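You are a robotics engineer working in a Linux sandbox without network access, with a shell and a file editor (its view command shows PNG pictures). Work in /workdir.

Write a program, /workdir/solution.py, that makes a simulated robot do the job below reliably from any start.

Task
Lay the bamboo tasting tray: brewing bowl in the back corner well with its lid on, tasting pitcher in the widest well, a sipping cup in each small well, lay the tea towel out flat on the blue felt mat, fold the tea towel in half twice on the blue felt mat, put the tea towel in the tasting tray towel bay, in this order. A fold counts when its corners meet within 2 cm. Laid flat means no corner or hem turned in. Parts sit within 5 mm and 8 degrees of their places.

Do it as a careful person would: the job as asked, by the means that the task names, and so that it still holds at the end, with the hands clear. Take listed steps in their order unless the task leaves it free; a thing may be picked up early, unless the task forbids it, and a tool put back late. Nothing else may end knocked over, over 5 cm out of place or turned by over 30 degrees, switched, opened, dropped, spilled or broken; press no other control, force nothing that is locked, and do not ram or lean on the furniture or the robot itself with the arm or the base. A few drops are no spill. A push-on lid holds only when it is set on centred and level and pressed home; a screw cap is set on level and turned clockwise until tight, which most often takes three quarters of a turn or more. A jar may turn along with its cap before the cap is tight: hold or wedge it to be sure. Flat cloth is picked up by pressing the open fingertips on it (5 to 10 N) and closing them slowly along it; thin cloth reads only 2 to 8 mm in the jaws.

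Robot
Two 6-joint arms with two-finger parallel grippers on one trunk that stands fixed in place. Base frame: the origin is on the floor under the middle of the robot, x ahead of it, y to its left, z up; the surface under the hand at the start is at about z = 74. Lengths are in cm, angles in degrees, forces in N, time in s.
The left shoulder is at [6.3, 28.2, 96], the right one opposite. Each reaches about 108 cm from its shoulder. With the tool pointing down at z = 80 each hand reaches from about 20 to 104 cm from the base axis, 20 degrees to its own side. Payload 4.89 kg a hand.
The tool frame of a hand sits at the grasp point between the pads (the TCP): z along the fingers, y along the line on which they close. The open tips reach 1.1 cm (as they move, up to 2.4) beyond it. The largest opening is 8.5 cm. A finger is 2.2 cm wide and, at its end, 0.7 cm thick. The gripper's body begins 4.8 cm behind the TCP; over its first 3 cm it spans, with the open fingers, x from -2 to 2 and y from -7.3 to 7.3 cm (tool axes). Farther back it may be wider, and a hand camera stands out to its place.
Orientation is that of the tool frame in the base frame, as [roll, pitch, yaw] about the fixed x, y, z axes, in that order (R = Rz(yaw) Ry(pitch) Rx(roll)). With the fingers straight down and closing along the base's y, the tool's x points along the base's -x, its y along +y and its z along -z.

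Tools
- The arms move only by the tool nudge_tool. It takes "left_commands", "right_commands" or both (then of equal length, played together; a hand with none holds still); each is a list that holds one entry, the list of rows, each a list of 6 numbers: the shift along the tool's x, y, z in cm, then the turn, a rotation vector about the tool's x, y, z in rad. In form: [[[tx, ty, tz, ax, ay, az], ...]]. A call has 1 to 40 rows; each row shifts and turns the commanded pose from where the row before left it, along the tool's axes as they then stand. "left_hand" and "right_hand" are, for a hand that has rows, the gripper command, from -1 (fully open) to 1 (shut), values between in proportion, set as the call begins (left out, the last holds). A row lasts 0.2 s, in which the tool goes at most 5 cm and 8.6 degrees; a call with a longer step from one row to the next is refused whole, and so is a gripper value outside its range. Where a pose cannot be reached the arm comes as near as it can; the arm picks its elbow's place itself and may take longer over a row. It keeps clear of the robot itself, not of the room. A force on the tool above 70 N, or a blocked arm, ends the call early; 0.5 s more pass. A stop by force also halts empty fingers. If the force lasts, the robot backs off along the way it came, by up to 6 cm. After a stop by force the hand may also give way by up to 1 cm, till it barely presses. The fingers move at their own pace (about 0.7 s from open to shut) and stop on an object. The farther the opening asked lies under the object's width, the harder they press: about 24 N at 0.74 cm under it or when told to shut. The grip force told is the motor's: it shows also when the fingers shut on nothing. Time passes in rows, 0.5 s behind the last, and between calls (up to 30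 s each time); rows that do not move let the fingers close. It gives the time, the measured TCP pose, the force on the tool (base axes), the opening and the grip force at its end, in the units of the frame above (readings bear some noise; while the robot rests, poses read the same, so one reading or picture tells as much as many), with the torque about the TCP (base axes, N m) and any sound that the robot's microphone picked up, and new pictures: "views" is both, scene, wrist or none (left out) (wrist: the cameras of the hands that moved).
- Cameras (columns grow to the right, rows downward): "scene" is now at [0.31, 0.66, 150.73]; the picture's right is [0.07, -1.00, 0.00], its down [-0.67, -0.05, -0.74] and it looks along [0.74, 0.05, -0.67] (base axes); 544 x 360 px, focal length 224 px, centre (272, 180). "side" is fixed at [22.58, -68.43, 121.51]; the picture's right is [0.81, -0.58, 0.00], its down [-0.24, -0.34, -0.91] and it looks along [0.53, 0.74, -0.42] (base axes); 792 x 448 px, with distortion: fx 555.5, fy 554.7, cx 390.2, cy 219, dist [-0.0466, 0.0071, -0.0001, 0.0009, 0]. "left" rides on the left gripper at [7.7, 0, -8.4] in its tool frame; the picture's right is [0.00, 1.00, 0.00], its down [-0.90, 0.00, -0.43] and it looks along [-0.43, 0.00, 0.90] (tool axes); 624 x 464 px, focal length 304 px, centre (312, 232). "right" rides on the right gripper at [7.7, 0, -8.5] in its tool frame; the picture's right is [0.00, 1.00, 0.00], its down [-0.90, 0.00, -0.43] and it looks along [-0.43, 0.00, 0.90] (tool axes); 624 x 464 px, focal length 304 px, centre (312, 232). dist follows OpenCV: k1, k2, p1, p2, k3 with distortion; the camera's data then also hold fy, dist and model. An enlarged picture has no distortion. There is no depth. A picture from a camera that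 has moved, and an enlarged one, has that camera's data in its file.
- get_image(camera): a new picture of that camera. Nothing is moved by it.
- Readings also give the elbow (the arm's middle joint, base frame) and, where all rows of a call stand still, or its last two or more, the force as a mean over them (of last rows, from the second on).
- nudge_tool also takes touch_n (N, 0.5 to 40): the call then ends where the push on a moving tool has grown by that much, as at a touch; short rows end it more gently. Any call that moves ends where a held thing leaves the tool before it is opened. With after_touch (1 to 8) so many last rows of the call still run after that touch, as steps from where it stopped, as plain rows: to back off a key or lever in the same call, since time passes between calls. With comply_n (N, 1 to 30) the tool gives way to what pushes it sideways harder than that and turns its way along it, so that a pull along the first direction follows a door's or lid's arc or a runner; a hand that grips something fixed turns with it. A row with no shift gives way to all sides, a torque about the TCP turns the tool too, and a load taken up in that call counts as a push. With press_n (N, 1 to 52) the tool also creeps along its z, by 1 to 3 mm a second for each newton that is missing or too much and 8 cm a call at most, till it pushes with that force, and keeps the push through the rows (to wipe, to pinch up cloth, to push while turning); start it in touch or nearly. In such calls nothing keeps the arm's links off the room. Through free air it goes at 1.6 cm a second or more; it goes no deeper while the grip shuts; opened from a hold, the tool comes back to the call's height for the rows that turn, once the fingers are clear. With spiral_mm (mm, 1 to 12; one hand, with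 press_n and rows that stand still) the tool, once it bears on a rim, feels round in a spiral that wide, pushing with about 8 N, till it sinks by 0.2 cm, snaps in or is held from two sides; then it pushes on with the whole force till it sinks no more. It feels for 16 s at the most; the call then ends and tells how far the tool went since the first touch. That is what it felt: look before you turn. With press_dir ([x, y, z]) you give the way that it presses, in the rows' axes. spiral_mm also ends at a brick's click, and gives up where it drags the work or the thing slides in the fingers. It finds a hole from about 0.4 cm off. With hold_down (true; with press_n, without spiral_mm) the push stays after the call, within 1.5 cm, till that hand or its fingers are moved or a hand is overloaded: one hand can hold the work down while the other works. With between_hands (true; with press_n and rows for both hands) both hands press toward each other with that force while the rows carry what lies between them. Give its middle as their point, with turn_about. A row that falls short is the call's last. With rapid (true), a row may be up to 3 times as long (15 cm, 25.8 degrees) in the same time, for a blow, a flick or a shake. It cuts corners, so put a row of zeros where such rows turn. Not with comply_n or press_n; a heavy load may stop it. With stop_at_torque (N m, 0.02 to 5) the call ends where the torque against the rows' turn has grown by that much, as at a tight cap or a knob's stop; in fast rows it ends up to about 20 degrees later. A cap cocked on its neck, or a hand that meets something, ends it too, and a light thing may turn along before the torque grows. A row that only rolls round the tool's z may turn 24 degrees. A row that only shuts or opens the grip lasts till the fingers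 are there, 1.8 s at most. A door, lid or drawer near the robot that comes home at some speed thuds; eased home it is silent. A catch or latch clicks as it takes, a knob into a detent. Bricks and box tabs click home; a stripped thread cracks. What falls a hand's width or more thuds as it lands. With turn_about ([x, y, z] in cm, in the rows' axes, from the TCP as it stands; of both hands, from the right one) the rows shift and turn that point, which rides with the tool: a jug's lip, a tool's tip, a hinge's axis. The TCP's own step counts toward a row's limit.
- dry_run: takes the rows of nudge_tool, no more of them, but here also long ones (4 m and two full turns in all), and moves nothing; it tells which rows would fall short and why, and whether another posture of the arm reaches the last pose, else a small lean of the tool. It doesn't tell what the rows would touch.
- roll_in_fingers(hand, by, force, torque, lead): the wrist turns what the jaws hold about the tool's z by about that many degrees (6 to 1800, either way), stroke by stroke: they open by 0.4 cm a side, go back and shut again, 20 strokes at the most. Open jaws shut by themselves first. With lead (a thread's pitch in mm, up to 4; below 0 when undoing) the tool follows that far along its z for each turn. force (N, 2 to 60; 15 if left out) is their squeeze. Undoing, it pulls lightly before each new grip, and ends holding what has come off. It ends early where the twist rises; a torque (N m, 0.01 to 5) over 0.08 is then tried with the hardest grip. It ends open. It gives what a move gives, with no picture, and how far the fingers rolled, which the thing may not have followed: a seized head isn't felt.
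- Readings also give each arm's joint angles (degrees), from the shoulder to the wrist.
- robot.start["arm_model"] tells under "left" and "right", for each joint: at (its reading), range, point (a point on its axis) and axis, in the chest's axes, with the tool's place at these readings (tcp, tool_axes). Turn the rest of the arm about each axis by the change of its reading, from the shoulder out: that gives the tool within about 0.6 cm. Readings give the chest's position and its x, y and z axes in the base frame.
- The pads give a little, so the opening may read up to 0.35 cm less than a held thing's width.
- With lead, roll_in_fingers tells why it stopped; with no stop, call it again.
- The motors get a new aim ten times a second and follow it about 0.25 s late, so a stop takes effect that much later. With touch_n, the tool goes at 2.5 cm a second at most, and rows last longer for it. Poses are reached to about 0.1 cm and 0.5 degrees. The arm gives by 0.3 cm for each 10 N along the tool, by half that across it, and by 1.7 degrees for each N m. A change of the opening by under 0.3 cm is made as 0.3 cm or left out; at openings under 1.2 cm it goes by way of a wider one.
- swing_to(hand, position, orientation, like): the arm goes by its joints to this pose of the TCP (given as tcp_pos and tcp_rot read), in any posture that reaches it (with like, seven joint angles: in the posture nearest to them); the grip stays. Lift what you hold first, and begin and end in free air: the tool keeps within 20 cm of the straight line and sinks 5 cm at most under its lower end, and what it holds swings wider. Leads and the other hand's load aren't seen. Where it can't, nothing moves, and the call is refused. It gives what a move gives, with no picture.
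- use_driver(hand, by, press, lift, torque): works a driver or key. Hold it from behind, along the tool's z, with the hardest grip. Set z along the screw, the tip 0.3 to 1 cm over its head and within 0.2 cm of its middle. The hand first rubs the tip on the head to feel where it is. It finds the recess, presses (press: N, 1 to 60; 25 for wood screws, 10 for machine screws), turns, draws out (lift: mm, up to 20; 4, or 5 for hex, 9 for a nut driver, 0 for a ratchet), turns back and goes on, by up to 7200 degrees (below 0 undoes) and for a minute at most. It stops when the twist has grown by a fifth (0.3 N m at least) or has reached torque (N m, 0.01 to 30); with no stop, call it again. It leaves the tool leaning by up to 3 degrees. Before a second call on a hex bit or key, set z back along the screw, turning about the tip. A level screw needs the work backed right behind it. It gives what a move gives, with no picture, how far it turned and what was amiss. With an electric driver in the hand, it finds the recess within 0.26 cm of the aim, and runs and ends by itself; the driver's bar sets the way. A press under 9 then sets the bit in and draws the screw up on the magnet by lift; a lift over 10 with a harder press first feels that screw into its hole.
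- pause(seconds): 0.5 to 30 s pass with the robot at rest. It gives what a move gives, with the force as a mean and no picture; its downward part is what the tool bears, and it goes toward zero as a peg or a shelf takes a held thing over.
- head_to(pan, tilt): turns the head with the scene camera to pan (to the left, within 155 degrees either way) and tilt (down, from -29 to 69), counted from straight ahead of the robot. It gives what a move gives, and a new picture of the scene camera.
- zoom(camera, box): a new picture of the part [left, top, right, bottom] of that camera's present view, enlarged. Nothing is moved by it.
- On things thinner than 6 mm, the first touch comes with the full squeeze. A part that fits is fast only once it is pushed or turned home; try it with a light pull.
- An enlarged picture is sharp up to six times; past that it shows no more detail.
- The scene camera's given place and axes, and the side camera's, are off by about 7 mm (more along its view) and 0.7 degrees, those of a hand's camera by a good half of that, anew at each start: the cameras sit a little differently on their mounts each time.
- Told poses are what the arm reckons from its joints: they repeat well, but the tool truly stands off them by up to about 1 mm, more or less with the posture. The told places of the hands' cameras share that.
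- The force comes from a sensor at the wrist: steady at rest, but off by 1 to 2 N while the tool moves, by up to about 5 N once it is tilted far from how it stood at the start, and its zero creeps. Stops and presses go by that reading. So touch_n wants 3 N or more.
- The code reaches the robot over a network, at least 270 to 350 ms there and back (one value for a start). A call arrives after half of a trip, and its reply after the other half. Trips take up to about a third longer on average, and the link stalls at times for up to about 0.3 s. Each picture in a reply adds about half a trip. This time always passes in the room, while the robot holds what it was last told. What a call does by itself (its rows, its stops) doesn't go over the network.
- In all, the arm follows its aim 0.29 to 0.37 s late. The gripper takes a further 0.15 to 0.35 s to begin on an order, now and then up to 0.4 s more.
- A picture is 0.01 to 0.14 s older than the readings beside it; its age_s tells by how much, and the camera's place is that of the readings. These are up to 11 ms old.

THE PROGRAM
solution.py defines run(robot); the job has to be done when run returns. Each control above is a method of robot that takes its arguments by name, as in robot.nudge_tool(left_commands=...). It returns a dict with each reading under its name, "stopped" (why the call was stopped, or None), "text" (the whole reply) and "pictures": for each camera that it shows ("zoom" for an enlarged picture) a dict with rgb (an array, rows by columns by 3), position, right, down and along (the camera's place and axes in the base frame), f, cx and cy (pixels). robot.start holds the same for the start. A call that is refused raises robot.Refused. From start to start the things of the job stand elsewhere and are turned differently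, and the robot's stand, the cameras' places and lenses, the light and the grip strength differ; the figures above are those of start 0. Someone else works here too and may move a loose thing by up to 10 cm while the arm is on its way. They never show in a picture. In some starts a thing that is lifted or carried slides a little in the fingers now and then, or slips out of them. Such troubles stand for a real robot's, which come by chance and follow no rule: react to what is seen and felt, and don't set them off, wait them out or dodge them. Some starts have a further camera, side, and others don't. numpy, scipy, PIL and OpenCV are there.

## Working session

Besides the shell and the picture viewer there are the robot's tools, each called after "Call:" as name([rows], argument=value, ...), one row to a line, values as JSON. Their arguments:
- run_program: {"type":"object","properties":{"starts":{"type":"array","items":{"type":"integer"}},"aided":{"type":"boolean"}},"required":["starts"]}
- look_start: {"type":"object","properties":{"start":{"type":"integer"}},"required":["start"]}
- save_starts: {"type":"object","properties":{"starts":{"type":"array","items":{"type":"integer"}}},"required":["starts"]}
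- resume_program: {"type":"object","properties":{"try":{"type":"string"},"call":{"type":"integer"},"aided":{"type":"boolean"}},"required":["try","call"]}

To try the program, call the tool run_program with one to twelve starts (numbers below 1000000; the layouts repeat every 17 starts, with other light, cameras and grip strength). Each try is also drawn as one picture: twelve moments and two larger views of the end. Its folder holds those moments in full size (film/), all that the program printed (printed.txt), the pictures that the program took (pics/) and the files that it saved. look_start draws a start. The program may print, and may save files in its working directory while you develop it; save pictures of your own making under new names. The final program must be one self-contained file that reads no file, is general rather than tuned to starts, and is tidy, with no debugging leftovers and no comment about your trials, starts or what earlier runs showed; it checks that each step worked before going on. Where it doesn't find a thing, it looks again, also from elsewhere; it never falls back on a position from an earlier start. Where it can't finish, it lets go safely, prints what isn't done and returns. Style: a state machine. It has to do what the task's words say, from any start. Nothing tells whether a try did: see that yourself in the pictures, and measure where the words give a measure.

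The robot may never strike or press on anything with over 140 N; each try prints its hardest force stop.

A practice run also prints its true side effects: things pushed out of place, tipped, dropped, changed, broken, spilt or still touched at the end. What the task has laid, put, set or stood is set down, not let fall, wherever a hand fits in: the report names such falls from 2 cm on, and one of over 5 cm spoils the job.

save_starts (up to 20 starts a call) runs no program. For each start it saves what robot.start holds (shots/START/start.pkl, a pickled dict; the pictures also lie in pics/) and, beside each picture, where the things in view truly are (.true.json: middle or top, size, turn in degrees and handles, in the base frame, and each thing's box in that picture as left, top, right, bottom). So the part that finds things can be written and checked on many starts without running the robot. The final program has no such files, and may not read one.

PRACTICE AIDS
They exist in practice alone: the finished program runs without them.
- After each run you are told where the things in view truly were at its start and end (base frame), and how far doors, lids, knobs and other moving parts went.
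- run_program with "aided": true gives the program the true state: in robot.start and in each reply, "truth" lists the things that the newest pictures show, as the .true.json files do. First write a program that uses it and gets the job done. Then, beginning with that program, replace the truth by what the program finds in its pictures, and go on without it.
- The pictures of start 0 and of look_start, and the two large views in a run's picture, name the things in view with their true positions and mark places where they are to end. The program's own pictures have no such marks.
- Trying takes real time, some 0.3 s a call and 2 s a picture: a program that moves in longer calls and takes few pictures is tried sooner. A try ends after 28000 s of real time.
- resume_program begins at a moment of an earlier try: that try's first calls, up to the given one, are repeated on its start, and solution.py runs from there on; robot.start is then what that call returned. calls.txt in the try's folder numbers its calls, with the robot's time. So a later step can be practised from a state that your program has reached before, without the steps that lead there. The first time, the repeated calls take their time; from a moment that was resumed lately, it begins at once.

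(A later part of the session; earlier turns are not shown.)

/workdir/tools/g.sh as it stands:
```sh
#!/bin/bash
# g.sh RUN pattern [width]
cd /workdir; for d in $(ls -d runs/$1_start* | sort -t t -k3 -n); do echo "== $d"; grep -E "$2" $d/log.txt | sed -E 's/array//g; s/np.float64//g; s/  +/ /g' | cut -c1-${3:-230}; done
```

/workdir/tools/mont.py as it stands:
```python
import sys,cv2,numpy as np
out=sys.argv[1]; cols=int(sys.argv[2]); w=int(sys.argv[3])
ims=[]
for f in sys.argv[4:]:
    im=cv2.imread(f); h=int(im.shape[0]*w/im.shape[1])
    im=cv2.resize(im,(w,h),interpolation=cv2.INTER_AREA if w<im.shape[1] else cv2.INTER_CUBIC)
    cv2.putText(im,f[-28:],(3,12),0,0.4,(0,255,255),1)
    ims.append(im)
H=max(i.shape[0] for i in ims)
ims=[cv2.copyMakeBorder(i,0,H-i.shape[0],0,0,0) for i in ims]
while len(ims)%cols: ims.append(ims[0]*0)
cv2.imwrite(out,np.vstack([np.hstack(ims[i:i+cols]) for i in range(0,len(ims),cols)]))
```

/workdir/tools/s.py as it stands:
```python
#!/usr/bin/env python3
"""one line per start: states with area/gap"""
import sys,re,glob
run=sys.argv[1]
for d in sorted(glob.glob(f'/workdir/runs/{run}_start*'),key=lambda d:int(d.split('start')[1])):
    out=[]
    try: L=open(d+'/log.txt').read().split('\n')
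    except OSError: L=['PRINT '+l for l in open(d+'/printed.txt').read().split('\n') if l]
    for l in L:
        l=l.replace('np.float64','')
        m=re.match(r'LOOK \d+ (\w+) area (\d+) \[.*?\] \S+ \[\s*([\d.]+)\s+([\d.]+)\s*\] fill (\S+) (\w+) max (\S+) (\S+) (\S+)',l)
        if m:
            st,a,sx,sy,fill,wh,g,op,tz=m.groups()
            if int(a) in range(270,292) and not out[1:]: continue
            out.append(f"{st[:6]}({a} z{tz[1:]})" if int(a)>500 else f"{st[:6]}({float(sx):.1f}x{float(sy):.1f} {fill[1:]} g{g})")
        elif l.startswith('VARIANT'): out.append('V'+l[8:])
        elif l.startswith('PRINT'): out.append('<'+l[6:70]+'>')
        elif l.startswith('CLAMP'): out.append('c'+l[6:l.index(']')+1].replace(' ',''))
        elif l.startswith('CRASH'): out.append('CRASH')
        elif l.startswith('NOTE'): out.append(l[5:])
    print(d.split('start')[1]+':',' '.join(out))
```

Call:
run_program(starts=[0,1,2,3,4,5,6,7,8,9,10,11], aided=true)

```text
start 0: the program ran to its end; ended at 529 s after 252 calls; force stops 0; side effects: none; picture: runs/030_start0/film.png
truly, at the start (base frame, cm): bamboo tasting tray middle [73.7, 30.3, 75.1], turned -91.0 degrees; brewing bowl middle [91.9, 48.8, 76.4], turned -7.0 degrees; tasting pitcher middle [90.9, 25.2, 76.4], turned -3.0 degrees; sipping cup middle [91.5, 16.2, 75.4], turned 2.0 degrees; sipping cup middle [104.1, 18.1, 75.4], turned -13.0 degrees; brewing bowl lid middle [96.8, 34.3, 75.3], turned 4.0 degrees; tea towel middle [77.4, -31.9, 75.4], its own corners [[80.0, -33.5, 74.1], [85.5, -37.3, 74.1], [72.6, -39.1, 74.1], [66.9, -22.2, 74.7]], 37% lying open; blue felt mat top [81.0, -5.5, 74.4], turned -90.0 degrees; tasting tray towel bay top [73.6, 23.5, 74.6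], turned -91.0 degrees; bamboo size sign middle [74.0, -56.0, 80.9], turned -85.0 degrees
truly, at the end (base frame, cm): bamboo tasting tray middle [73.7, 30.3, 75.1], turned -91.0 degrees; brewing bowl middle [78.8, 43.8, 77.7], turned -7.0 degrees; tasting pitcher middle [78.7, 37.0, 77.7], turned -1.0 degrees; sipping cup middle [68.9, 44.0, 76.7], turned -14.0 degrees; sipping cup middle [68.8, 37.1, 76.7], turned 47.0 degrees; brewing bowl lid middle [78.7, 43.8, 80.8], turned 18.0 degrees; tea towel middle [73.8, 22.6, 75.0], its own corners [[66.8, 16.3, 75.0], [67.6, 15.7, 74.9], [67.4, 15.8, 74.7], [67.7, 16.0, 75.4]], 26% lying open; blue felt mat top [81.0, -5.5, 74.4], turned -90.0 degrees; tasting tray towel bay top [73.6, 23.5, 74.6], turned -91.0 degrees

start 1: the program ran to its end; ended at 543 s after 256 calls; force stops 0; side effects: none; picture: runs/030_start1/film.png
truly, at the start (base frame, cm): bamboo tasting tray middle [72.2, 36.6, 75.1], turned -86.0 degrees; brewing bowl middle [93.8, 48.5, 76.4], turned 17.0 degrees; tasting pitcher middle [94.2, 27.5, 76.4], turned -7.0 degrees; sipping cup middle [89.0, 16.7, 75.4], turned 9.0 degrees; sipping cup middle [104.8, 15.4, 75.4], turned -21.0 degrees; brewing bowl lid middle [96.0, 35.7, 75.3], turned 3.0 degrees; tea towel middle [77.4, -31.9, 75.4], its own corners [[80.0, -33.5, 74.1], [85.5, -37.3, 74.1], [72.6, -39.1, 74.1], [66.9, -22.2, 74.7]], 37% lying open; blue felt mat top [81.0, -5.5, 74.4], turned -90.0 degrees; tasting tray towel bay top [72.7, 29.8, 74.6], turned -86.0 degrees; bamboo size sign middle [74.0, -56.0, 80.9], turned -85.0 degrees; folded green t-shirt middle [74.3, -55.7, 77.1], turned -89.0 degrees; folded green t-shirt middle [75.4, -56.4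, 75.0], turned -91.0 degrees
truly, at the end (base frame, cm): bamboo tasting tray middle [72.2, 36.6, 75.1], turned -86.0 degrees; brewing bowl middle [76.1, 50.6, 77.7], turned 17.0 degrees; tasting pitcher middle [76.6, 43.7, 77.7], turned 2.0 degrees; sipping cup middle [66.2, 49.9, 76.7], turned -5.0 degrees; sipping cup middle [66.7, 43.1, 76.7], turned 70.0 degrees; brewing bowl lid middle [76.0, 50.6, 80.8], turned 16.0 degrees; tea towel middle [73.0, 29.2, 75.0], its own corners [[66.7, 22.1, 74.9], [66.9, 21.9, 74.9], [66.9, 21.8, 74.7], [67.3, 22.2, 75.3]], 26% lying open; blue felt mat top [81.0, -5.5, 74.4], turned -90.0 degrees; tasting tray towel bay top [72.7, 29.8, 74.6], turned -86.0 degrees

start 2: the program ran to its end; ended at 513 s after 252 calls; force stops 0; side effects: none; picture: runs/030_start2/film.png
truly, at the start (base frame, cm): bamboo tasting tray middle [74.0, 32.7, 75.1], turned -86.0 degrees; brewing bowl middle [93.2, 45.3, 76.4], turned 11.0 degrees; tasting pitcher middle [94.6, 27.7, 76.4], turned -10.0 degrees; sipping cup middle [90.8, 19.5, 75.4], turned -14.0 degrees; sipping cup middle [101.0, 17.4, 75.4], turned 21.0 degrees; brewing bowl lid middle [96.8, 35.9, 75.3], turned 2.0 degrees; tea towel middle [77.4, -31.9, 75.4], its own corners [[80.0, -33.5, 74.1], [85.5, -37.3, 74.1], [72.6, -39.1, 74.1], [66.9, -22.2, 74.7]], 37% lying open; blue felt mat top [81.0, -5.5, 74.4], turned -90.0 degrees; tasting tray towel bay top [74.4, 25.9, 74.6], turned -86.0 degrees
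truly, at the end (base frame, cm): bamboo tasting tray middle [74.0, 32.7, 75.1], turned -86.0 degrees; brewing bowl middle [78.1, 46.5, 77.7], turned 11.0 degrees; tasting pitcher middle [78.4, 39.9, 77.7], turned 6.0 degrees; sipping cup middle [68.1, 45.9, 76.7], turned -15.0 degrees; sipping cup middle [68.6, 39.3, 76.7], turned 67.0 degrees; brewing bowl lid middle [78.1, 46.4, 80.8], turned 17.0 degrees; tea towel middle [74.2, 25.3, 75.3], its own corners [[67.9, 18.1, 74.9], [68.5, 18.2, 74.9], [68.5, 17.9, 74.7], [68.6, 18.2, 75.8]], 25% lying open; blue felt mat top [81.0, -5.5, 74.4], turned -90.0 degrees; tasting tray towel bay top [74.4, 25.9, 74.6], turned -86.0 degrees

start 3: the program ran to its end; ended at 531 s after 252 calls; force stops 0; side effects: none; picture: runs/030_start3/film.png
truly, at the start (base frame, cm): bamboo tasting tray middle [72.8, 36.4, 75.1], turned -96.0 degrees; brewing bowl middle [94.2, 49.5, 76.4], turned -22.0 degrees; tasting pitcher middle [92.6, 27.2, 76.4], turned -4.0 degrees; sipping cup middle [91.0, 15.9, 75.4], turned 3.0 degrees; sipping cup middle [103.6, 7.7, 75.4], turned -34.0 degrees; brewing bowl lid middle [95.3, 38.0, 75.3], turned -14.0 degrees; tea towel middle [77.4, -31.9, 75.4], its own corners [[80.0, -33.5, 74.1], [85.5, -37.3, 74.1], [72.6, -39.1, 74.1], [66.9, -22.2, 74.7]], 37% lying open; blue felt mat top [81.0, -5.5, 74.4], turned -90.0 degrees; tasting tray towel bay top [72.1, 29.6, 74.6], turned -96.0 degrees; bamboo size sign middle [74.0, -56.0, 80.9], turned -85.0 degrees; folded green t-shirt middle [74.3, -55.7, 77.1], turned -89.0 degrees; folded green t-shirt middle [75.4, -56.4, 75.0], turned -91.0 degrees
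truly, at the end (base frame, cm): bamboo tasting tray middle [72.8, 36.4, 75.1], turned -96.0 degrees; brewing bowl middle [79.1, 49.4, 77.7], turned -22.0 degrees; tasting pitcher middle [78.4, 42.7, 77.7], turned -6.0 degrees; sipping cup middle [69.1, 50.3, 76.7], turned -13.0 degrees; sipping cup middle [68.4, 43.7, 76.7], turned 56.0 degrees; brewing bowl lid middle [78.9, 49.4, 80.8], turned -15.0 degrees; tea towel middle [72.2, 28.6, 75.3], its own corners [[64.9, 22.5, 75.1], [65.3, 22.7, 74.9], [65.0, 22.5, 74.7], [66.2, 22.4, 75.5]], 25% lying open; blue felt mat top [81.0, -5.5, 74.4], turned -90.0 degrees; tasting tray towel bay top [72.1, 29.6, 74.6], turned -96.0 degrees

start 4: the program ran to its end; ended at 483 s after 239 calls; force stops 0; side effects: none; picture: runs/030_start4/film.png
truly, at the start (base frame, cm): bamboo tasting tray middle [71.6, 35.5, 75.1], turned -88.0 degrees; brewing bowl middle [101.4, 36.8, 76.4], turned -3.0 degrees; tasting pitcher middle [87.8, 26.3, 76.4], turned 12.0 degrees; sipping cup middle [91.0, 16.3, 75.4], turned 5.0 degrees; sipping cup middle [96.4, 24.9, 75.4], turned -22.0 degrees; brewing bowl lid middle [91.4, 40.0, 75.3], turned 3.0 degrees; tea towel middle [77.4, -31.9, 75.4], its own corners [[80.0, -33.5, 74.1], [85.5, -37.3, 74.1], [72.6, -39.1, 74.1], [66.9, -22.2, 74.7]], 37% lying open; blue felt mat top [81.0, -5.5, 74.4], turned -90.0 degrees; tasting tray towel bay top [71.8, 28.7, 74.6], turned -88.0 degrees; bamboo size sign middle [74.0, -56.0, 80.9], turned -85.0 degrees; folded green t-shirt middle [74.3, -55.7, 77.1], turned -89.0 degrees; folded green t-shirt middle [75.4, -56.4, 75.0], turned -91.0 degrees
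truly, at the end (base frame, cm): bamboo tasting tray middle [71.6, 35.5, 75.1], turned -88.0 degrees; brewing bowl middle [76.0, 49.3, 77.7], turned 39.0 degrees; tasting pitcher middle [76.2, 42.5, 77.7], turned 2.0 degrees; sipping cup middle [66.3, 42.1, 76.7], turned -25.0 degrees; sipping cup middle [66.1, 48.9, 76.7], turned -21.0 degrees; brewing bowl lid middle [76.0, 49.3, 80.8], turned 2.0 degrees; tea towel middle [79.1, -5.4, 74.6], its own corners [[93.5, 8.3, 75.5], [93.5, -19.0, 74.5], [65.3, -18.4, 74.5], [65.2, 7.4, 74.5]], 96% lying open; blue felt mat top [81.0, -5.5, 74.4], turned -90.0 degrees; tasting tray towel bay top [71.8, 28.7, 74.6], turned -88.0 degrees

start 5: the program ran to its end; ended at 610 s after 290 calls; force stops 0; side effects: none; picture: runs/030_start5/film.png
truly, at the start (base frame, cm): bamboo tasting tray middle [73.3, 36.4, 75.1], turned -94.0 degrees; brewing bowl middle [97.3, 47.7, 76.4], turned 16.0 degrees; tasting pitcher middle [94.0, 28.0, 76.4], turned 0.0 degrees; sipping cup middle [91.6, 17.1, 75.4], turned 4.0 degrees; sipping cup middle [100.4, 19.0, 75.4], turned 5.0 degrees; brewing bowl lid middle [97.5, 35.9, 75.3], turned 3.0 degrees; tea towel middle [77.4, -31.9, 75.4], its own corners [[80.0, -33.5, 74.1], [85.5, -37.3, 74.1], [72.6, -39.1, 74.1], [66.9, -22.2, 74.7]], 37% lying open; blue felt mat top [81.0, -5.5, 74.4], turned -90.0 degrees; tasting tray towel bay top [72.8, 29.6, 74.6], turned -94.0 degrees
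truly, at the end (base frame, cm): bamboo tasting tray middle [73.3, 36.4, 75.1], turned -94.0 degrees; brewing bowl middle [79.3, 49.5, 77.7], turned 31.0 degrees; tasting pitcher middle [78.9, 42.9, 77.7], turned -6.0 degrees; sipping cup middle [69.4, 50.2, 76.7], turned 3.0 degrees; sipping cup middle [68.9, 43.6, 76.7], turned 65.0 degrees; brewing bowl lid middle [79.3, 49.5, 80.8], turned 18.0 degrees; tea towel middle [72.2, -3.6, 74.9], its own corners [[76.2, -4.6, 75.1], [81.5, -14.5, 74.5], [77.6, -16.6, 75.0], [77.3, 9.6, 75.3]], 44% lying open; blue felt mat top [81.0, -5.5, 74.4], turned -90.0 degrees; tasting tray towel bay top [72.8, 29.6, 74.6], turned -94.0 degrees

start 6: the program ran to its end; ended at 589 s after 291 calls; force stops 0; side effects: none; picture: runs/030_start6/film.png
truly, at the start (base frame, cm): bamboo tasting tray middle [72.8, 34.3, 75.1], turned -91.0 degrees; brewing bowl middle [97.0, 44.5, 76.4], turned -24.0 degrees; tasting pitcher middle [93.6, 26.7, 76.4], turned 4.0 degrees; sipping cup middle [89.1, 18.6, 75.4], turned -23.0 degrees; sipping cup middle [103.5, 18.4, 75.4], turned -5.0 degrees; brewing bowl lid middle [95.8, 35.2, 75.3], turned 4.0 degrees; tea towel middle [77.4, -31.9, 75.4], its own corners [[80.0, -33.5, 74.1], [85.5, -37.3, 74.1], [72.6, -39.1, 74.1], [66.9, -22.2, 74.7]], 37% lying open; blue felt mat top [81.0, -5.5, 74.4], turned -90.0 degrees; tasting tray towel bay top [72.6, 27.5, 74.6], turned -91.0 degrees; bamboo size sign middle [74.0, -56.0, 80.9], turned -85.0 degrees; folded green t-shirt middle [74.3, -55.7, 77.1], turned -89.0 degrees
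truly, at the end (base frame, cm): bamboo tasting tray middle [72.8, 34.3, 75.1], turned -91.0 degrees; brewing bowl middle [77.9, 47.7, 77.7], turned -9.0 degrees; tasting pitcher middle [77.9, 41.0, 77.7], turned 0.0 degrees; sipping cup middle [68.1, 48.0, 76.7], turned -37.0 degrees; sipping cup middle [68.0, 41.3, 76.7], turned 69.0 degrees; brewing bowl lid middle [77.9, 47.7, 80.8], turned 19.0 degrees; tea towel middle [78.9, -1.9, 74.6], its own corners [[93.0, 12.2, 74.5], [73.6, 0.5, 74.7], [65.4, -14.9, 75.8], [90.9, -17.1, 74.9]], 88% lying open; blue felt mat top [81.0, -5.5, 74.4], turned -90.0 degrees; tasting tray towel bay top [72.6, 27.5, 74.6], turned -91.0 degrees

start 7: the program ran to its end; ended at 593 s after 295 calls; force stops 0; side effects: none; picture: runs/030_start7/film.png
truly, at the start (base frame, cm): bamboo tasting tray middle [74.0, 35.4, 75.1], turned -88.0 degrees; brewing bowl middle [92.3, 44.0, 76.4], turned 4.0 degrees; tasting pitcher middle [91.5, 27.5, 76.4], turned -6.0 degrees; sipping cup middle [90.3, 15.4, 75.4], turned -2.0 degrees; sipping cup middle [104.9, 16.1, 75.4], turned 22.0 degrees; brewing bowl lid middle [94.0, 35.7, 75.3], turned -6.0 degrees; tea towel middle [77.4, -31.9, 75.4], its own corners [[80.0, -33.5, 74.1], [85.5, -37.3, 74.1], [72.6, -39.1, 74.1], [66.9, -22.2, 74.7]], 37% lying open; blue felt mat top [81.0, -5.5, 74.4], turned -90.0 degrees; tasting tray towel bay top [74.2, 28.6, 74.6], turned -88.0 degrees
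truly, at the end (base frame, cm): bamboo tasting tray middle [74.0, 35.4, 75.1], turned -88.0 degrees; brewing bowl middle [78.4, 49.1, 77.7], turned -10.0 degrees; tasting pitcher middle [78.8, 42.4, 77.7], turned 5.0 degrees; sipping cup middle [68.6, 48.9, 76.7], turned -1.0 degrees; sipping cup middle [68.8, 42.0, 76.7], turned 111.0 degrees; brewing bowl lid middle [78.3, 49.2, 80.8], turned -6.0 degrees; tea towel middle [62.8, -5.7, 74.9], its own corners [[56.3, -13.0, 73.6], [57.5, -12.8, 74.1], [58.4, -12.9, 74.1], [57.2, -12.1, 75.2]], 23% lying open; blue felt mat top [81.0, -5.5, 74.4], turned -90.0 degrees; tasting tray towel bay top [74.2, 28.6, 74.6], turned -88.0 degrees

start 8: the program ran to its end; ended at 507 s after 254 calls; force stops 0; side effects: none; picture: runs/030_start8/film.png
truly, at the start (base frame, cm): bamboo tasting tray middle [74.0, 32.0, 75.1], turned -90.0 degrees; brewing bowl middle [96.0, 47.1, 76.4], turned -3.0 degrees; tasting pitcher middle [91.9, 27.1, 76.4], turned -2.0 degrees; sipping cup middle [91.3, 14.8, 75.4], turned -3.0 degrees; sipping cup middle [100.4, 12.9, 75.4], turned 26.0 degrees; brewing bowl lid middle [92.5, 35.7, 75.3], turned 27.0 degrees; tea towel middle [77.4, -31.9, 75.4], its own corners [[80.0, -33.5, 74.1], [85.5, -37.3, 74.1], [72.6, -39.1, 74.1], [66.9, -22.2, 74.7]], 37% lying open; blue felt mat top [81.0, -5.5, 74.4], turned -90.0 degrees; tasting tray towel bay top [74.0, 25.2, 74.6], turned -90.0 degrees; bamboo size sign middle [74.0, -56.0, 80.9], turned -85.0 degrees; folded green t-shirt middle [74.3, -55.7, 77.1], turned -89.0 degrees; folded green t-shirt middle [75.4, -56.4, 75.0], turned -91.0 degrees
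truly, at the end (base frame, cm): bamboo tasting tray middle [74.0, 32.0, 75.1], turned -90.0 degrees; brewing bowl middle [79.0, 45.6, 77.7], turned -3.0 degrees; tasting pitcher middle [79.1, 38.8, 77.7], turned 1.0 degrees; sipping cup middle [69.1, 45.6, 76.7], turned -2.0 degrees; sipping cup middle [69.1, 38.9, 76.7], turned 100.0 degrees; brewing bowl lid middle [79.0, 45.6, 80.8], turned 27.0 degrees; tea towel middle [75.1, 24.3, 75.2], its own corners [[68.0, 18.3, 75.0], [67.9, 18.2, 74.9], [67.9, 18.0, 74.7], [68.7, 18.3, 75.3]], 25% lying open; blue felt mat top [81.0, -5.5, 74.4], turned -90.0 degrees; tasting tray towel bay top [74.0, 25.2, 74.6], turned -90.0 degrees

start 9: the program ran to its end; ended at 523 s after 264 calls; force stops 0; side effects: none; picture: runs/030_start9/film.png
truly, at the start (base frame, cm): bamboo tasting tray middle [74.6, 33.8, 75.1], turned -89.0 degrees; brewing bowl middle [97.5, 47.7, 76.4], turned -1.0 degrees; tasting pitcher middle [94.3, 27.3, 76.4], turned -4.0 degrees; sipping cup middle [91.3, 14.4, 75.4], turned -11.0 degrees; sipping cup middle [101.4, 19.7, 75.4], turned -2.0 degrees; brewing bowl lid middle [91.2, 39.7, 75.3], turned 1.0 degrees; tea towel middle [77.4, -31.9, 75.4], its own corners [[80.0, -33.5, 74.1], [85.5, -37.3, 74.1], [72.6, -39.1, 74.1], [66.9, -22.2, 74.7]], 37% lying open; blue felt mat top [81.0, -5.5, 74.4], turned -90.0 degrees; tasting tray towel bay top [74.7, 27.0, 74.6], turned -89.0 degrees
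truly, at the end (base frame, cm): bamboo tasting tray middle [74.6, 33.8, 75.1], turned -89.0 degrees; brewing bowl middle [79.3, 47.5, 77.7], turned 13.0 degrees; tasting pitcher middle [79.3, 40.7, 77.7], turned -1.0 degrees; sipping cup middle [69.1, 47.3, 76.7], turned -10.0 degrees; sipping cup middle [69.4, 40.6, 76.7], turned 70.0 degrees; brewing bowl lid middle [79.3, 47.5, 80.8], turned -14.0 degrees; tea towel middle [75.0, 26.1, 75.2], its own corners [[68.6, 19.0, 75.0], [69.1, 19.2, 74.9], [69.1, 19.2, 74.7], [69.7, 18.7, 75.4]], 25% lying open; blue felt mat top [81.0, -5.5, 74.4], turned -90.0 degrees; tasting tray towel bay top [74.7, 27.0, 74.6], turned -89.0 degrees

start 10: the program ran to its end; ended at 558 s after 268 calls; force stops 0; side effects: none; picture: runs/030_start10/film.png
truly, at the start (base frame, cm): bamboo tasting tray middle [72.3, 32.0, 75.1], turned -94.0 degrees; brewing bowl middle [94.5, 45.7, 76.4], turned 5.0 degrees; tasting pitcher middle [90.5, 24.4, 76.4], turned -9.0 degrees; sipping cup middle [89.6, 16.9, 75.4], turned -2.0 degrees; sipping cup middle [99.0, 15.8, 75.4], turned 11.0 degrees; brewing bowl lid middle [96.7, 35.4, 75.3], turned -15.0 degrees; tea towel middle [77.4, -31.9, 75.4], its own corners [[80.0, -33.5, 74.1], [85.5, -37.3, 74.1], [72.6, -39.1, 74.1], [66.9, -22.2, 74.7]], 37% lying open; blue felt mat top [81.0, -5.5, 74.4], turned -90.0 degrees; tasting tray towel bay top [71.8, 25.2, 74.6], turned -94.0 degrees
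truly, at the end (base frame, cm): bamboo tasting tray middle [72.3, 32.0, 75.1], turned -94.0 degrees; brewing bowl middle [78.2, 45.2, 77.7], turned 5.0 degrees; tasting pitcher middle [77.7, 38.4, 77.7], turned -4.0 degrees; sipping cup middle [68.4, 45.8, 76.7], turned -37.0 degrees; sipping cup middle [67.9, 39.2, 76.7], turned 56.0 degrees; brewing bowl lid middle [78.2, 45.2, 80.8], turned 0.0 degrees; tea towel middle [71.6, 24.6, 75.0], its own corners [[64.8, 18.2, 75.0], [64.7, 18.2, 74.9], [64.6, 18.0, 74.7], [65.4, 17.8, 75.1]], 25% lying open; blue felt mat top [81.0, -5.5, 74.4], turned -90.0 degrees; tasting tray towel bay top [71.8, 25.2, 74.6], turned -94.0 degrees

start 11: the program ran to its end; ended at 853 s after 431 calls; force stops 0; side effects: none; picture: runs/030_start11/film.png
truly, at the start (base frame, cm): bamboo tasting tray middle [73.4, 36.6, 75.1], turned -89.0 degrees; brewing bowl middle [98.4, 43.9, 76.4], turned 2.0 degrees; tasting pitcher middle [94.1, 27.2, 76.4], turned -5.0 degrees; sipping cup middle [90.1, 15.4, 75.4], turned -16.0 degrees; sipping cup middle [102.1, 9.8, 75.4], turned -13.0 degrees; brewing bowl lid middle [90.5, 35.5, 75.3], turned 1.0 degrees; tea towel middle [77.4, -31.9, 75.4], its own corners [[80.0, -33.5, 74.1], [85.5, -37.3, 74.1], [72.6, -39.1, 74.1], [66.9, -22.2, 74.7]], 37% lying open; blue felt mat top [81.0, -5.5, 74.4], turned -90.0 degrees; tasting tray towel bay top [73.6, 29.8, 74.6], turned -89.0 degrees; bamboo size sign middle [74.0, -56.0, 80.9], turned -85.0 degrees; folded green t-shirt middle [74.3, -55.7, 77.1], turned -89.0 degrees; folded green t-shirt middle [75.4, -56.4, 75.0], turned -91.0 degrees
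truly, at the end (base frame, cm): bamboo tasting tray middle [73.4, 36.6, 75.1], turned -89.0 degrees; brewing bowl middle [105.7, 48.0, 76.4], turned -5.0 degrees; tasting pitcher middle [94.1, 27.2, 76.4], turned -5.0 degrees; sipping cup middle [90.1, 15.4, 75.4], turned -16.0 degrees; sipping cup middle [102.1, 9.8, 75.4], turned -13.0 degrees; brewing bowl lid middle [90.5, 35.5, 75.3], turned 1.0 degrees; tea towel middle [77.4, -31.9, 75.4], its own corners [[80.0, -33.5, 74.1], [85.5, -37.3, 74.1], [72.6, -39.1, 74.1], [66.9, -22.2, 74.7]], 37% lying open; blue felt mat top [81.0, -5.5, 74.4], turned -90.0 degrees; tasting tray towel bay top [73.6, 29.8, 74.6], turned -89.0 degrees; bamboo size sign middle [74.0, -56.0, 80.9], turned -85.0 degrees; folded green t-shirt middle [74.3, -55.7, 77.1], turned -89.0 degrees; folded green t-shirt middle [75.4, -56.4, 75.0], turned -91.0 degrees; lacquer tray middle [94.5, -55.0, 74.6], turned -90.0 degrees
```

```bash
cd /workdir; tools/s.py 030; grep -E "PRINT|MOVED|END" runs/030_start11/log.txt | head -30
```

```text
0: V-15.0 fold_o(806 z5.5) slide_(28.1x14.5 .98 g0.8) fold_a(27.2x14.7 .97 g1.4) c[0.23,0.29] push_s(14.3x14.7 .98 g1.1) stow_s(11.1x14.9 .95 g1.4) c[0.41,0.43] end(14.2x14.6 .97 g1.0) <Done.>
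1: V-28.0 fold_o(792 z6.1) slide_(27.9x14.6 .98 g0.7) fold_a(27.8x14.8 .93 g1.8) c[0.29,0.29] push_s(14.2x14.7 .98 g0.9) stow_s(10.6x14.8 .93 g1.1) c[0.41,0.43] end(13.9x14.4 .98 g0.8) <Done.>
2: V-40.0 fold_o(793 z5.6) slide_(27.9x14.5 .98 g0.8) fold_a(27.1x14.8 .96 g1.5) c[0.23,0.23] push_s(14.3x14.8 .98 g1.1) stow_s(11.1x14.8 .95 g1.2) c[0.39,0.39] end(13.9x14.6 .97 g1.1) <Done.>
3: V-15.0 fold_o(802 z5.4) slide_(28.1x14.6 .98 g1.0) fold_a(27.2x14.8 .96 g0.9) c[0.24,0.24] push_s(14.2x14.8 .98 g1.2) stow_s(11.3x15.0 .94 g1.3) c[0.39,0.39] end(14.2x14.5 .94 g1.4) <Done.>
4: V-28.0 spread(672 z7.2) spread(766 z6.2) spread(763 z5.9) <Not done: lay the towel out flat on the mat; fold the towel in h>
5: V-40.0 fold_o(781 z5.9) slide_(28.1x15.0 .95 g0.6) slide_(27.7x14.8 .95 g1.8) fold_a(26.8x14.9 .92 g1.8) c[0.16,0.24] push_s(13.9x14.9 .99 g1.1) spread(9.8x14.9 .98 g1.4) spread(21.2x14.0 .84 g7.4) spread(16.3x26.3 .84 g4.5) <Not done: lay the towel out flat on the mat; fold the towel in h>
6: V-15.0 fold_o(780 z6.1) slide_(27.7x14.9 .97 g0.7) slide_(27.4x14.8 .94 g1.2) fold_a(25.9x14.6 .94 g2.0) c[0.15,0.27] push_s(13.7x15.2 .97 g2.3) spread(10.0x15.4 .95 g1.7) spread(26.8x20.7 .72 g0) spread(717 z6.1) <Not done: lay the towel out flat on the mat; fold the towel in h>
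7: V-28.0 fold_o(787 z6.6) slide_(28.0x14.6 .98 g1.6) fold_a(27.6x14.8 .95 g2.8) c[0.23,0.29] push_s(14.3x14.5 .99 g2.4) stow_s(12.8x15.0 .94 g2.3) <stow_square: the fingers did not catch all layers> stow_s(12.9x14.9 .95 g2.2) <stow_square: the fingers did not catch all layers> stow_s(12.9x14.8 .96 g2.2) <Not done: put it in the bay>
8: V-40.0 fold_o(791 z5.8) slide_(28.0x14.7 .98 g0.6) fold_a(27.6x14.8 .95 g1.8) c[0.25,0.29] push_s(14.3x14.9 .98 g1.1) stow_s(10.3x14.8 .94 g1.3) c[0.4,0.4] end(14.0x14.6 .95 g1.0) <Done.>
9: V-15.0 fold_o(791 z6.0) slide_(28.0x14.6 .98 g0.9) fold_a(27.1x14.8 .96 g1.3) c[0.23,0.23] push_s(14.1x14.8 .98 g1.0) stow_s(11.5x15.0 .95 g1.2) c[0.39,0.39] end(14.0x14.5 .97 g1.2) <Done.>
10: V-28.0 fold_o(802 z5.4) slide_(27.9x14.7 .98 g0.6) fold_a(27.2x14.9 .95 g0.9) c[0.25,0.25] push_s(14.2x14.7 .99 g1.1) stow_s(10.8x14.8 .95 g1.2) c[0.36,0.4] end(13.9x14.6 .98 g0.9) <Done.>
11: V-40.0 <The tray is no longer where it was.> <The tray is no longer where it was.> <The tray is no longer where it was.> <The tray is no longer where it was.> <The tray is no longer where it was.> <The tray is no longer where it was.> <The tray is no longer where it was.> <The tray is no longer where it was.> <The tray is no longer where it was.> <The tray is no longer where it was.> <The tray is no longer where it was.> <The tray is no longer where it was.> <The tray is no longer where it was.> <The tray is no longer where it was.> <Not done: lay the tea things in the tray; lay the towel out flat>
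      MOVED brewing bowl [106.5, 46.3, 76.4] 2.0 0
      MOVED brewing bowl [106.5, 46.3, 80.8] 2.0 1
      MOVED brewing bowl [78.2, 50.4, 80.6] 17.0 0
PRINT The tray is no longer where it was.
      MOVED brewing bowl [106.5, 46.4, 77.2] 2.0 0
PRINT The tray is no longer where it was.
      MOVED brewing bowl [78.0, 50.4, 79.5] 16.0 4
PRINT The tray is no longer where it was.
      MOVED brewing bowl [106.2, 46.5, 79.6] 1.0 3
      MOVED brewing bowl [106.3, 46.8, 76.5] 1.0 3
      MOVED brewing bowl [106.2, 46.9, 76.4] 1.0 0
      MOVED brewing bowl [106.2, 47.0, 80.8] 1.0 0
PRINT The tray is no longer where it was.
      MOVED brewing bowl [106.1, 47.0, 77.4] 1.0 0
      MOVED brewing bowl [78.1, 50.4, 80.9] 11.0 2
PRINT The tray is no longer where it was.
PRINT The tray is no longer where it was.
      MOVED brewing bowl [106.2, 47.2, 77.1] -3.0 1
PRINT The tray is no longer where it was.
PRINT The tray is no longer where it was.
PRINT The tray is no longer where it was.
PRINT The tray is no longer where it was.
PRINT The tray is no longer where it was.
PRINT The tray is no longer where it was.
PRINT The tray is no longer where it was.
PRINT The tray is no longer where it was.
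PRINT Not done: lay the tea things in the tray; lay the towel out flat on the mat; fold the towel in half; fold it in half again; put it in the bay
END 0 {'find_mat': 1, 'calibrate_cameras': 1, 'inspect_tray': 16, 'take_thing': 16, 'carry_thing': 15, 'set_thing_down': 14} 853.3
```

```bash
cd /workdir && python3 tools/mont.py out/m.png 6 300 runs/030_start7/v_*.png runs/030_start6/v_*.png runs/030_start5/v_*.png runs/030_start4/v_*.png; ls runs/030_start[4567]/v_*; tools/g.sh 030 "^(LOOK|TOOK)" 260 | sed -n '/start4/,/start8/p'
```

```text
runs/030_start4/v_180_spread_towel.png
runs/030_start4/v_201_spread_towel.png
runs/030_start4/v_220_spread_towel.png
runs/030_start4/v_239_spread_towel.png
runs/030_start5/v_167_spread_towel.png
runs/030_start5/v_190_fold_once.png
runs/030_start5/v_204_slide_strip.png
runs/030_start5/v_220_slide_strip.png
runs/030_start5/v_233_fold_again.png
runs/030_start5/v_248_push_square.png
runs/030_start5/v_256_spread_towel.png
runs/030_start5/v_273_spread_towel.png
runs/030_start5/v_290_spread_towel.png
runs/030_start6/v_167_spread_towel.png
runs/030_start6/v_189_fold_once.png
runs/030_start6/v_207_slide_strip.png
runs/030_start6/v_220_slide_strip.png
runs/030_start6/v_233_fold_again.png
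runs/030_start6/v_248_push_square.png
runs/030_start6/v_256_spread_towel.png
runs/030_start6/v_273_spread_towel.png
runs/030_start6/v_291_spread_towel.png
runs/030_start7/v_195_spread_towel.png
runs/030_start7/v_215_fold_once.png
runs/030_start7/v_233_slide_strip.png
runs/030_start7/v_246_fold_again.png
runs/030_start7/v_261_push_square.png
runs/030_start7/v_269_stow_square.png
runs/030_start7/v_282_stow_square.png
runs/030_start7/v_295_stow_square.png
== runs/030_start4
LOOK 180 spread_towel area 280 [ 75.36 -30.1 ] 23.4 [18.2 20.79] fill 0.74 True max 6.7 0.37 78.1 {'01': 6.7} [[80.0, -33.5, 74.1], [85.5, -37.3, 74.1], [72.6, -39.1, 74.1], [66.9, -22.2, 74.7]]
TOOK [(0.19, 23.5), (0.19, 23.3)]
LOOK 201 spread_towel area 672 [79.26 -4.86] 1.4 [29.34 23.87] fill 0.96 True max 0 0.83 77.2 {} [[93.7, 6.9, 74.5], [93.3, -15.2, 74.5], [64.8, -14.7, 74.5], [64.1, 6.5, 74.5]]
TOOK [(0.25, 24.4), (0.25, 23.8)]
LOOK 220 spread_towel area 766 [78.62 -5.7 ] 0.0 [26.93 29.52] fill 0.96 True max 0 0.95 76.2 {} [[65.2, 8.3, 76.2], [91.8, 8.9, 74.5], [91.5, -20.5, 74.5], [65.3, -20.0, 74.5]]
TOOK [(0.93, 23.3), (0.25, 23.8)]
LOOK 239 spread_towel area 763 [79.4 -5.23] 0.1 [28.95 27.37] fill 0.96 True max 0 0.96 75.9 {} [[93.5, 8.3, 75.5], [93.5, -19.0, 74.5], [65.3, -18.4, 74.5], [65.2, 7.4, 74.5]]
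== runs/030_start5
LOOK 167 spread_towel area 281 [ 75.44 -30.23] 23.6 [18.24 20.94] fill 0.74 True max 6.7 0.37 78.1 {'01': 6.7} [[80.0, -33.5, 74.1], [85.5, -37.3, 74.1], [72.6, -39.1, 74.1], [66.9, -22.2, 74.7]]
TOOK [(0.24, 31.8), (0.16, 30.5)]
LOOK 190 fold_once area 781 [79.9 -5.91] 3.0 [29.63 27.47] fill 0.96 True max 0 0.97 75.9 {} [[93.3, 8.6, 74.7], [94.8, -18.8, 74.5], [67.1, -20.4, 74.5], [65.1, 6.1, 74.8]]
TOOK [(0.24, 31.0), (0.24, 30.9)]
LOOK 204 slide_strip area 401 [78.76 -6.36] 1.1 [28.05 14.99] fill 0.95 True max 0.6 0.5 75.7 {'03': 0.6, '12': 0.5} [[64.6, -13.0, 74.5], [92.3, -12.6, 74.5], [92.5, -13.0, 74.7], [65.2, -13.1, 74.7]]
TOOK [(0.24, 30.8), (0.24, 30.8)]
LOOK 220 slide_strip area 388 [70. -5.06] 2.3 [27.71 14.79] fill 0.95 True max 1.8 0.5 75.6 {'03': 1.8, '12': 0.5} [[56.6, -12.7, 72.3], [83.4, -11.1, 74.5], [83.8, -10.9, 74.6], [56.5, -12.4, 74.1]]
TOOK [(0.19, 31.2), (0.24, 30.7)]
LOOK 233 fold_again area 367 [69.66 -4.26] 3.8 [26.83 14.91] fill 0.92 True max 1.8 0.48 75.6 {'03': 1.8, '12': 0.5} [[56.4, -11.9, 71.4], [82.5, -10.2, 74.5], [82.9, -9.9, 74.6], [55.8, -11.6, 73.1]]
LOOK 248 push_square area 204 [72.97 -6.08] 3.6 [13.87 14.91] fill 0.99 True max 1.1 0.26 75.9 {'01': 0.2, '02': 0.3, '03': 1.0, '12': 0.2, '13': 0.9, '23': 1.1} [[66.6, -13.6, 74.8], [66.7, -13.5, 74.7], [66.7, -13.6, 74.5], [67.5, -13.5, 75.2]]
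LOOK 256 spread_towel area 143 [62.33 -5.64] -1.5 [ 9.84 14.86] fill 0.98 True max 1.4 0.2 75.8 {'01': 0.3, '02': 0.5, '03': 1.1, '12': 0.2, '13': 1.3, '23': 1.4} [[56.5, -12.7, 69.5], [56.8, -12.6, 69.5], [57.0, -12.6, 69.5], [56.0, -12.5, 70.5]]
TOOK [(0.29, 30.5), (0.29, 31.4)]
LOOK 273 spread_towel area 249 [72.4 -8.82] -39.3 [21.2 14.02] fill 0.84 True max 7.4 0.32 77.3 {'01': 7.4, '02': 6.6, '03': 2.8, '12': 0.9} [[73.7, -10.8, 74.5], [77.1, -17.4, 74.9], [76.6, -16.7, 74.5], [71.7, -8.8, 74.5]]
TOOK [(0.32, 30.7), (0.24, 31.2)]
LOOK 290 spread_towel area 359 [73.09 -3.56] 1.5 [16.3 26.3] fill 0.84 True max 4.5 0.44 77.0 {'12': 4.5} [[76.2, -4.6, 75.1], [81.5, -14.5, 74.5], [77.6, -16.6, 75.0], [77.3, 9.6, 75.3]]
== runs/030_start6
LOOK 167 spread_towel area 283 [ 75.38 -30.18] 23.5 [18.34 20.83] fill 0.74 True max 6.7 0.37 78.1 {'01': 6.7} [[80.0, -33.5, 74.1], [85.5, -37.3, 74.1], [72.6, -39.1, 74.1], [66.9, -22.2, 74.7]]
TOOK [(0.2, 43.2), (0.15, 42.8)]
LOOK 189 fold_once area 780 [79.68 -5.72] 2.1 [29.75 27.55] fill 0.95 True max 0 0.96 76.1 {} [[93.6, 8.6, 74.5], [94.6, -18.9, 74.5], [66.6, -14.8, 74.7], [64.1, 6.6, 74.5]]
TOOK [(0.2, 42.2), (0.24, 43.0)]
LOOK 207 slide_strip area 401 [78.5 -6.15] 0.0 [27.66 14.88] fill 0.97 True max 0.7 0.5 75.6 {'03': 0.7, '12': 0.5} [[64.5, -13.0, 74.5], [92.2, -12.7, 74.5], [91.9, -13.1, 74.6], [65.1, -13.4, 74.7]]
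TOOK [(0.24, 42.6), (0.2, 42.9)]
LOOK 220 slide_strip area 383 [70.34 -5.1 ] 0.6 [27.39 14.83] fill 0.94 True max 1.2 0.49 76.6 {'03': 1.2, '12': 0.6} [[56.7, -12.6, 72.0], [83.2, -11.6, 74.5], [83.5, -11.2, 74.8], [56.6, -12.7, 73.2]]
TOOK [(0.15, 42.9), (0.2, 42.7)]
LOOK 233 fold_again area 358 [69.86 -4.29] 0.6 [25.92 14.64] fill 0.94 True max 2.0 0.47 76.8 {'03': 2.0, '12': 2.0} [[56.6, -11.5, 70.6], [82.0, -10.9, 74.5], [82.9, -9.1, 74.8], [56.6, -12.0, 72.5]]
LOOK 248 push_square area 202 [73.25 -4.06] -2.3 [13.69 15.21] fill 0.97 True max 2.3 0.26 76.6 {'01': 0.9, '02': 1.1, '03': 1.7, '12': 1.3, '13': 1.9, '23': 2.3} [[67.2, -10.5, 74.9], [67.2, -11.3, 74.5], [66.2, -10.4, 74.5], [67.3, -11.2, 76.4]]
LOOK 256 spread_towel area 146 [62.08 -3.9 ] -1.0 [ 9.97 15.42] fill 0.95 True max 1.7 0.21 76.8 {'01': 1.2, '02': 0.7, '03': 1.7, '12': 0.6, '13': 0.9, '23': 1.3} [[57.4, -10.3, 69.6], [57.1, -11.1, 70.5], [57.4, -10.7, 70.2], [56.2, -10.9, 70.7]]
TOOK [(0.24, 42.8), (0.2, 43.1)]
LOOK 273 spread_towel area 403 [78.58 -5.11] 2.5 [26.84 20.73] fill 0.72 True max 0 0.51 77.6 {} [[78.7, 0.6, 74.6], [91.8, -0.2, 75.1], [87.1, -15.2, 74.6], [69.9, -11.0, 74.5]]
TOOK [(0.2, 42.9), (0.2, 42.6)]
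LOOK 291 spread_towel area 717 [78.85 -1.41] -4.5 [27.56 29.39] fill 0.89 True max 0 0.88 76.1 {} [[93.0, 12.2, 74.5], [73.6, 0.5, 74.7], [65.4, -14.9, 75.8], [90.9, -17.1, 74.9]]
== runs/030_start7
LOOK 195 spread_towel area 278 [ 75.23 -30.2 ] 23.4 [18.24 20.83] fill 0.73 True max 6.7 0.37 78.1 {'01': 6.7} [[80.0, -33.5, 74.1], [85.5, -37.3, 74.1], [72.6, -39.1, 74.1], [66.9, -22.2, 74.7]]
TOOK [(0.2, 23.9), (0.17, 24.2)]
LOOK 215 fold_once area 787 [79.78 -6.09] 1.6 [30.07 27.3 ] fill 0.96 True max 0 0.96 76.6 {} [[94.0, 8.1, 74.5], [94.9, -19.3, 74.5], [65.4, -19.8, 74.5], [66.3, 4.2, 76.3]]
TOOK [(0.23, 23.8), (0.23, 23.1)]
LOOK 233 slide_strip area 399 [78.53 -6.3 ] 0.7 [28. 14.55] fill 0.98 True max 1.6 0.51 75.7 {'03': 1.6, '12': 0.7} [[64.6, -13.2, 74.5], [92.2, -12.7, 74.5], [92.6, -13.2, 74.7], [65.7, -13.0, 75.7]]
TOOK [(0.23, 23.3), (0.23, 24.1)]
LOOK 246 fold_again area 387 [69.89 -5.31] 1.2 [27.61 14.77] fill 0.95 True max 2.8 0.49 75.9 {'03': 2.8, '12': 0.5} [[56.7, -12.8, 72.0], [83.3, -11.7, 74.5], [83.7, -11.5, 74.6], [56.6, -12.2, 74.7]]
LOOK 261 push_square area 205 [73.22 -5.16] -0.0 [14.28 14.52] fill 0.99 True max 2.4 0.27 76.5 {'01': 1.3, '02': 1.1, '03': 2.4, '12': 0.3, '13': 1.4, '23': 1.7} [[66.1, -12.3, 74.7], [67.4, -12.1, 74.7], [67.2, -12.2, 74.5], [68.0, -11.6, 75.9]]
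LOOK 269 stow_square area 181 [62.12 -5.56] 2.1 [12.83 14.97] fill 0.94 True max 2.3 0.23 77.8 {'01': 1.5, '02': 2.3, '03': 2.2, '12': 0.8, '13': 1.3, '23': 1.6} [[56.2, -13.2, 73.7], [57.6, -12.8, 74.1], [58.4, -12.9, 74.1], [57.5, -12.3, 75.3]]
LOOK 282 stow_square area 182 [62.13 -5.59] 1.2 [12.89 14.88] fill 0.95 True max 2.2 0.23 77.5 {'01': 1.3, '02': 2.2, '03': 2.0, '12': 0.9, '13': 1.3, '23': 1.8} [[56.3, -13.1, 73.6], [57.5, -12.7, 74.0], [58.4, -12.9, 74.1], [57.2, -12.2, 75.2]]
LOOK 295 stow_square area 183 [62.14 -5.55] 2.2 [12.87 14.78] fill 0.96 True max 2.2 0.23 77.5 {'01': 1.3, '02': 2.2, '03': 2.0, '12': 0.9, '13': 1.3, '23': 1.8} [[56.3, -13.0, 73.6], [57.5, -12.8, 74.1], [58.4, -12.9, 74.1], [57.2, -12.1, 75.2]]
== runs/030_start8
```

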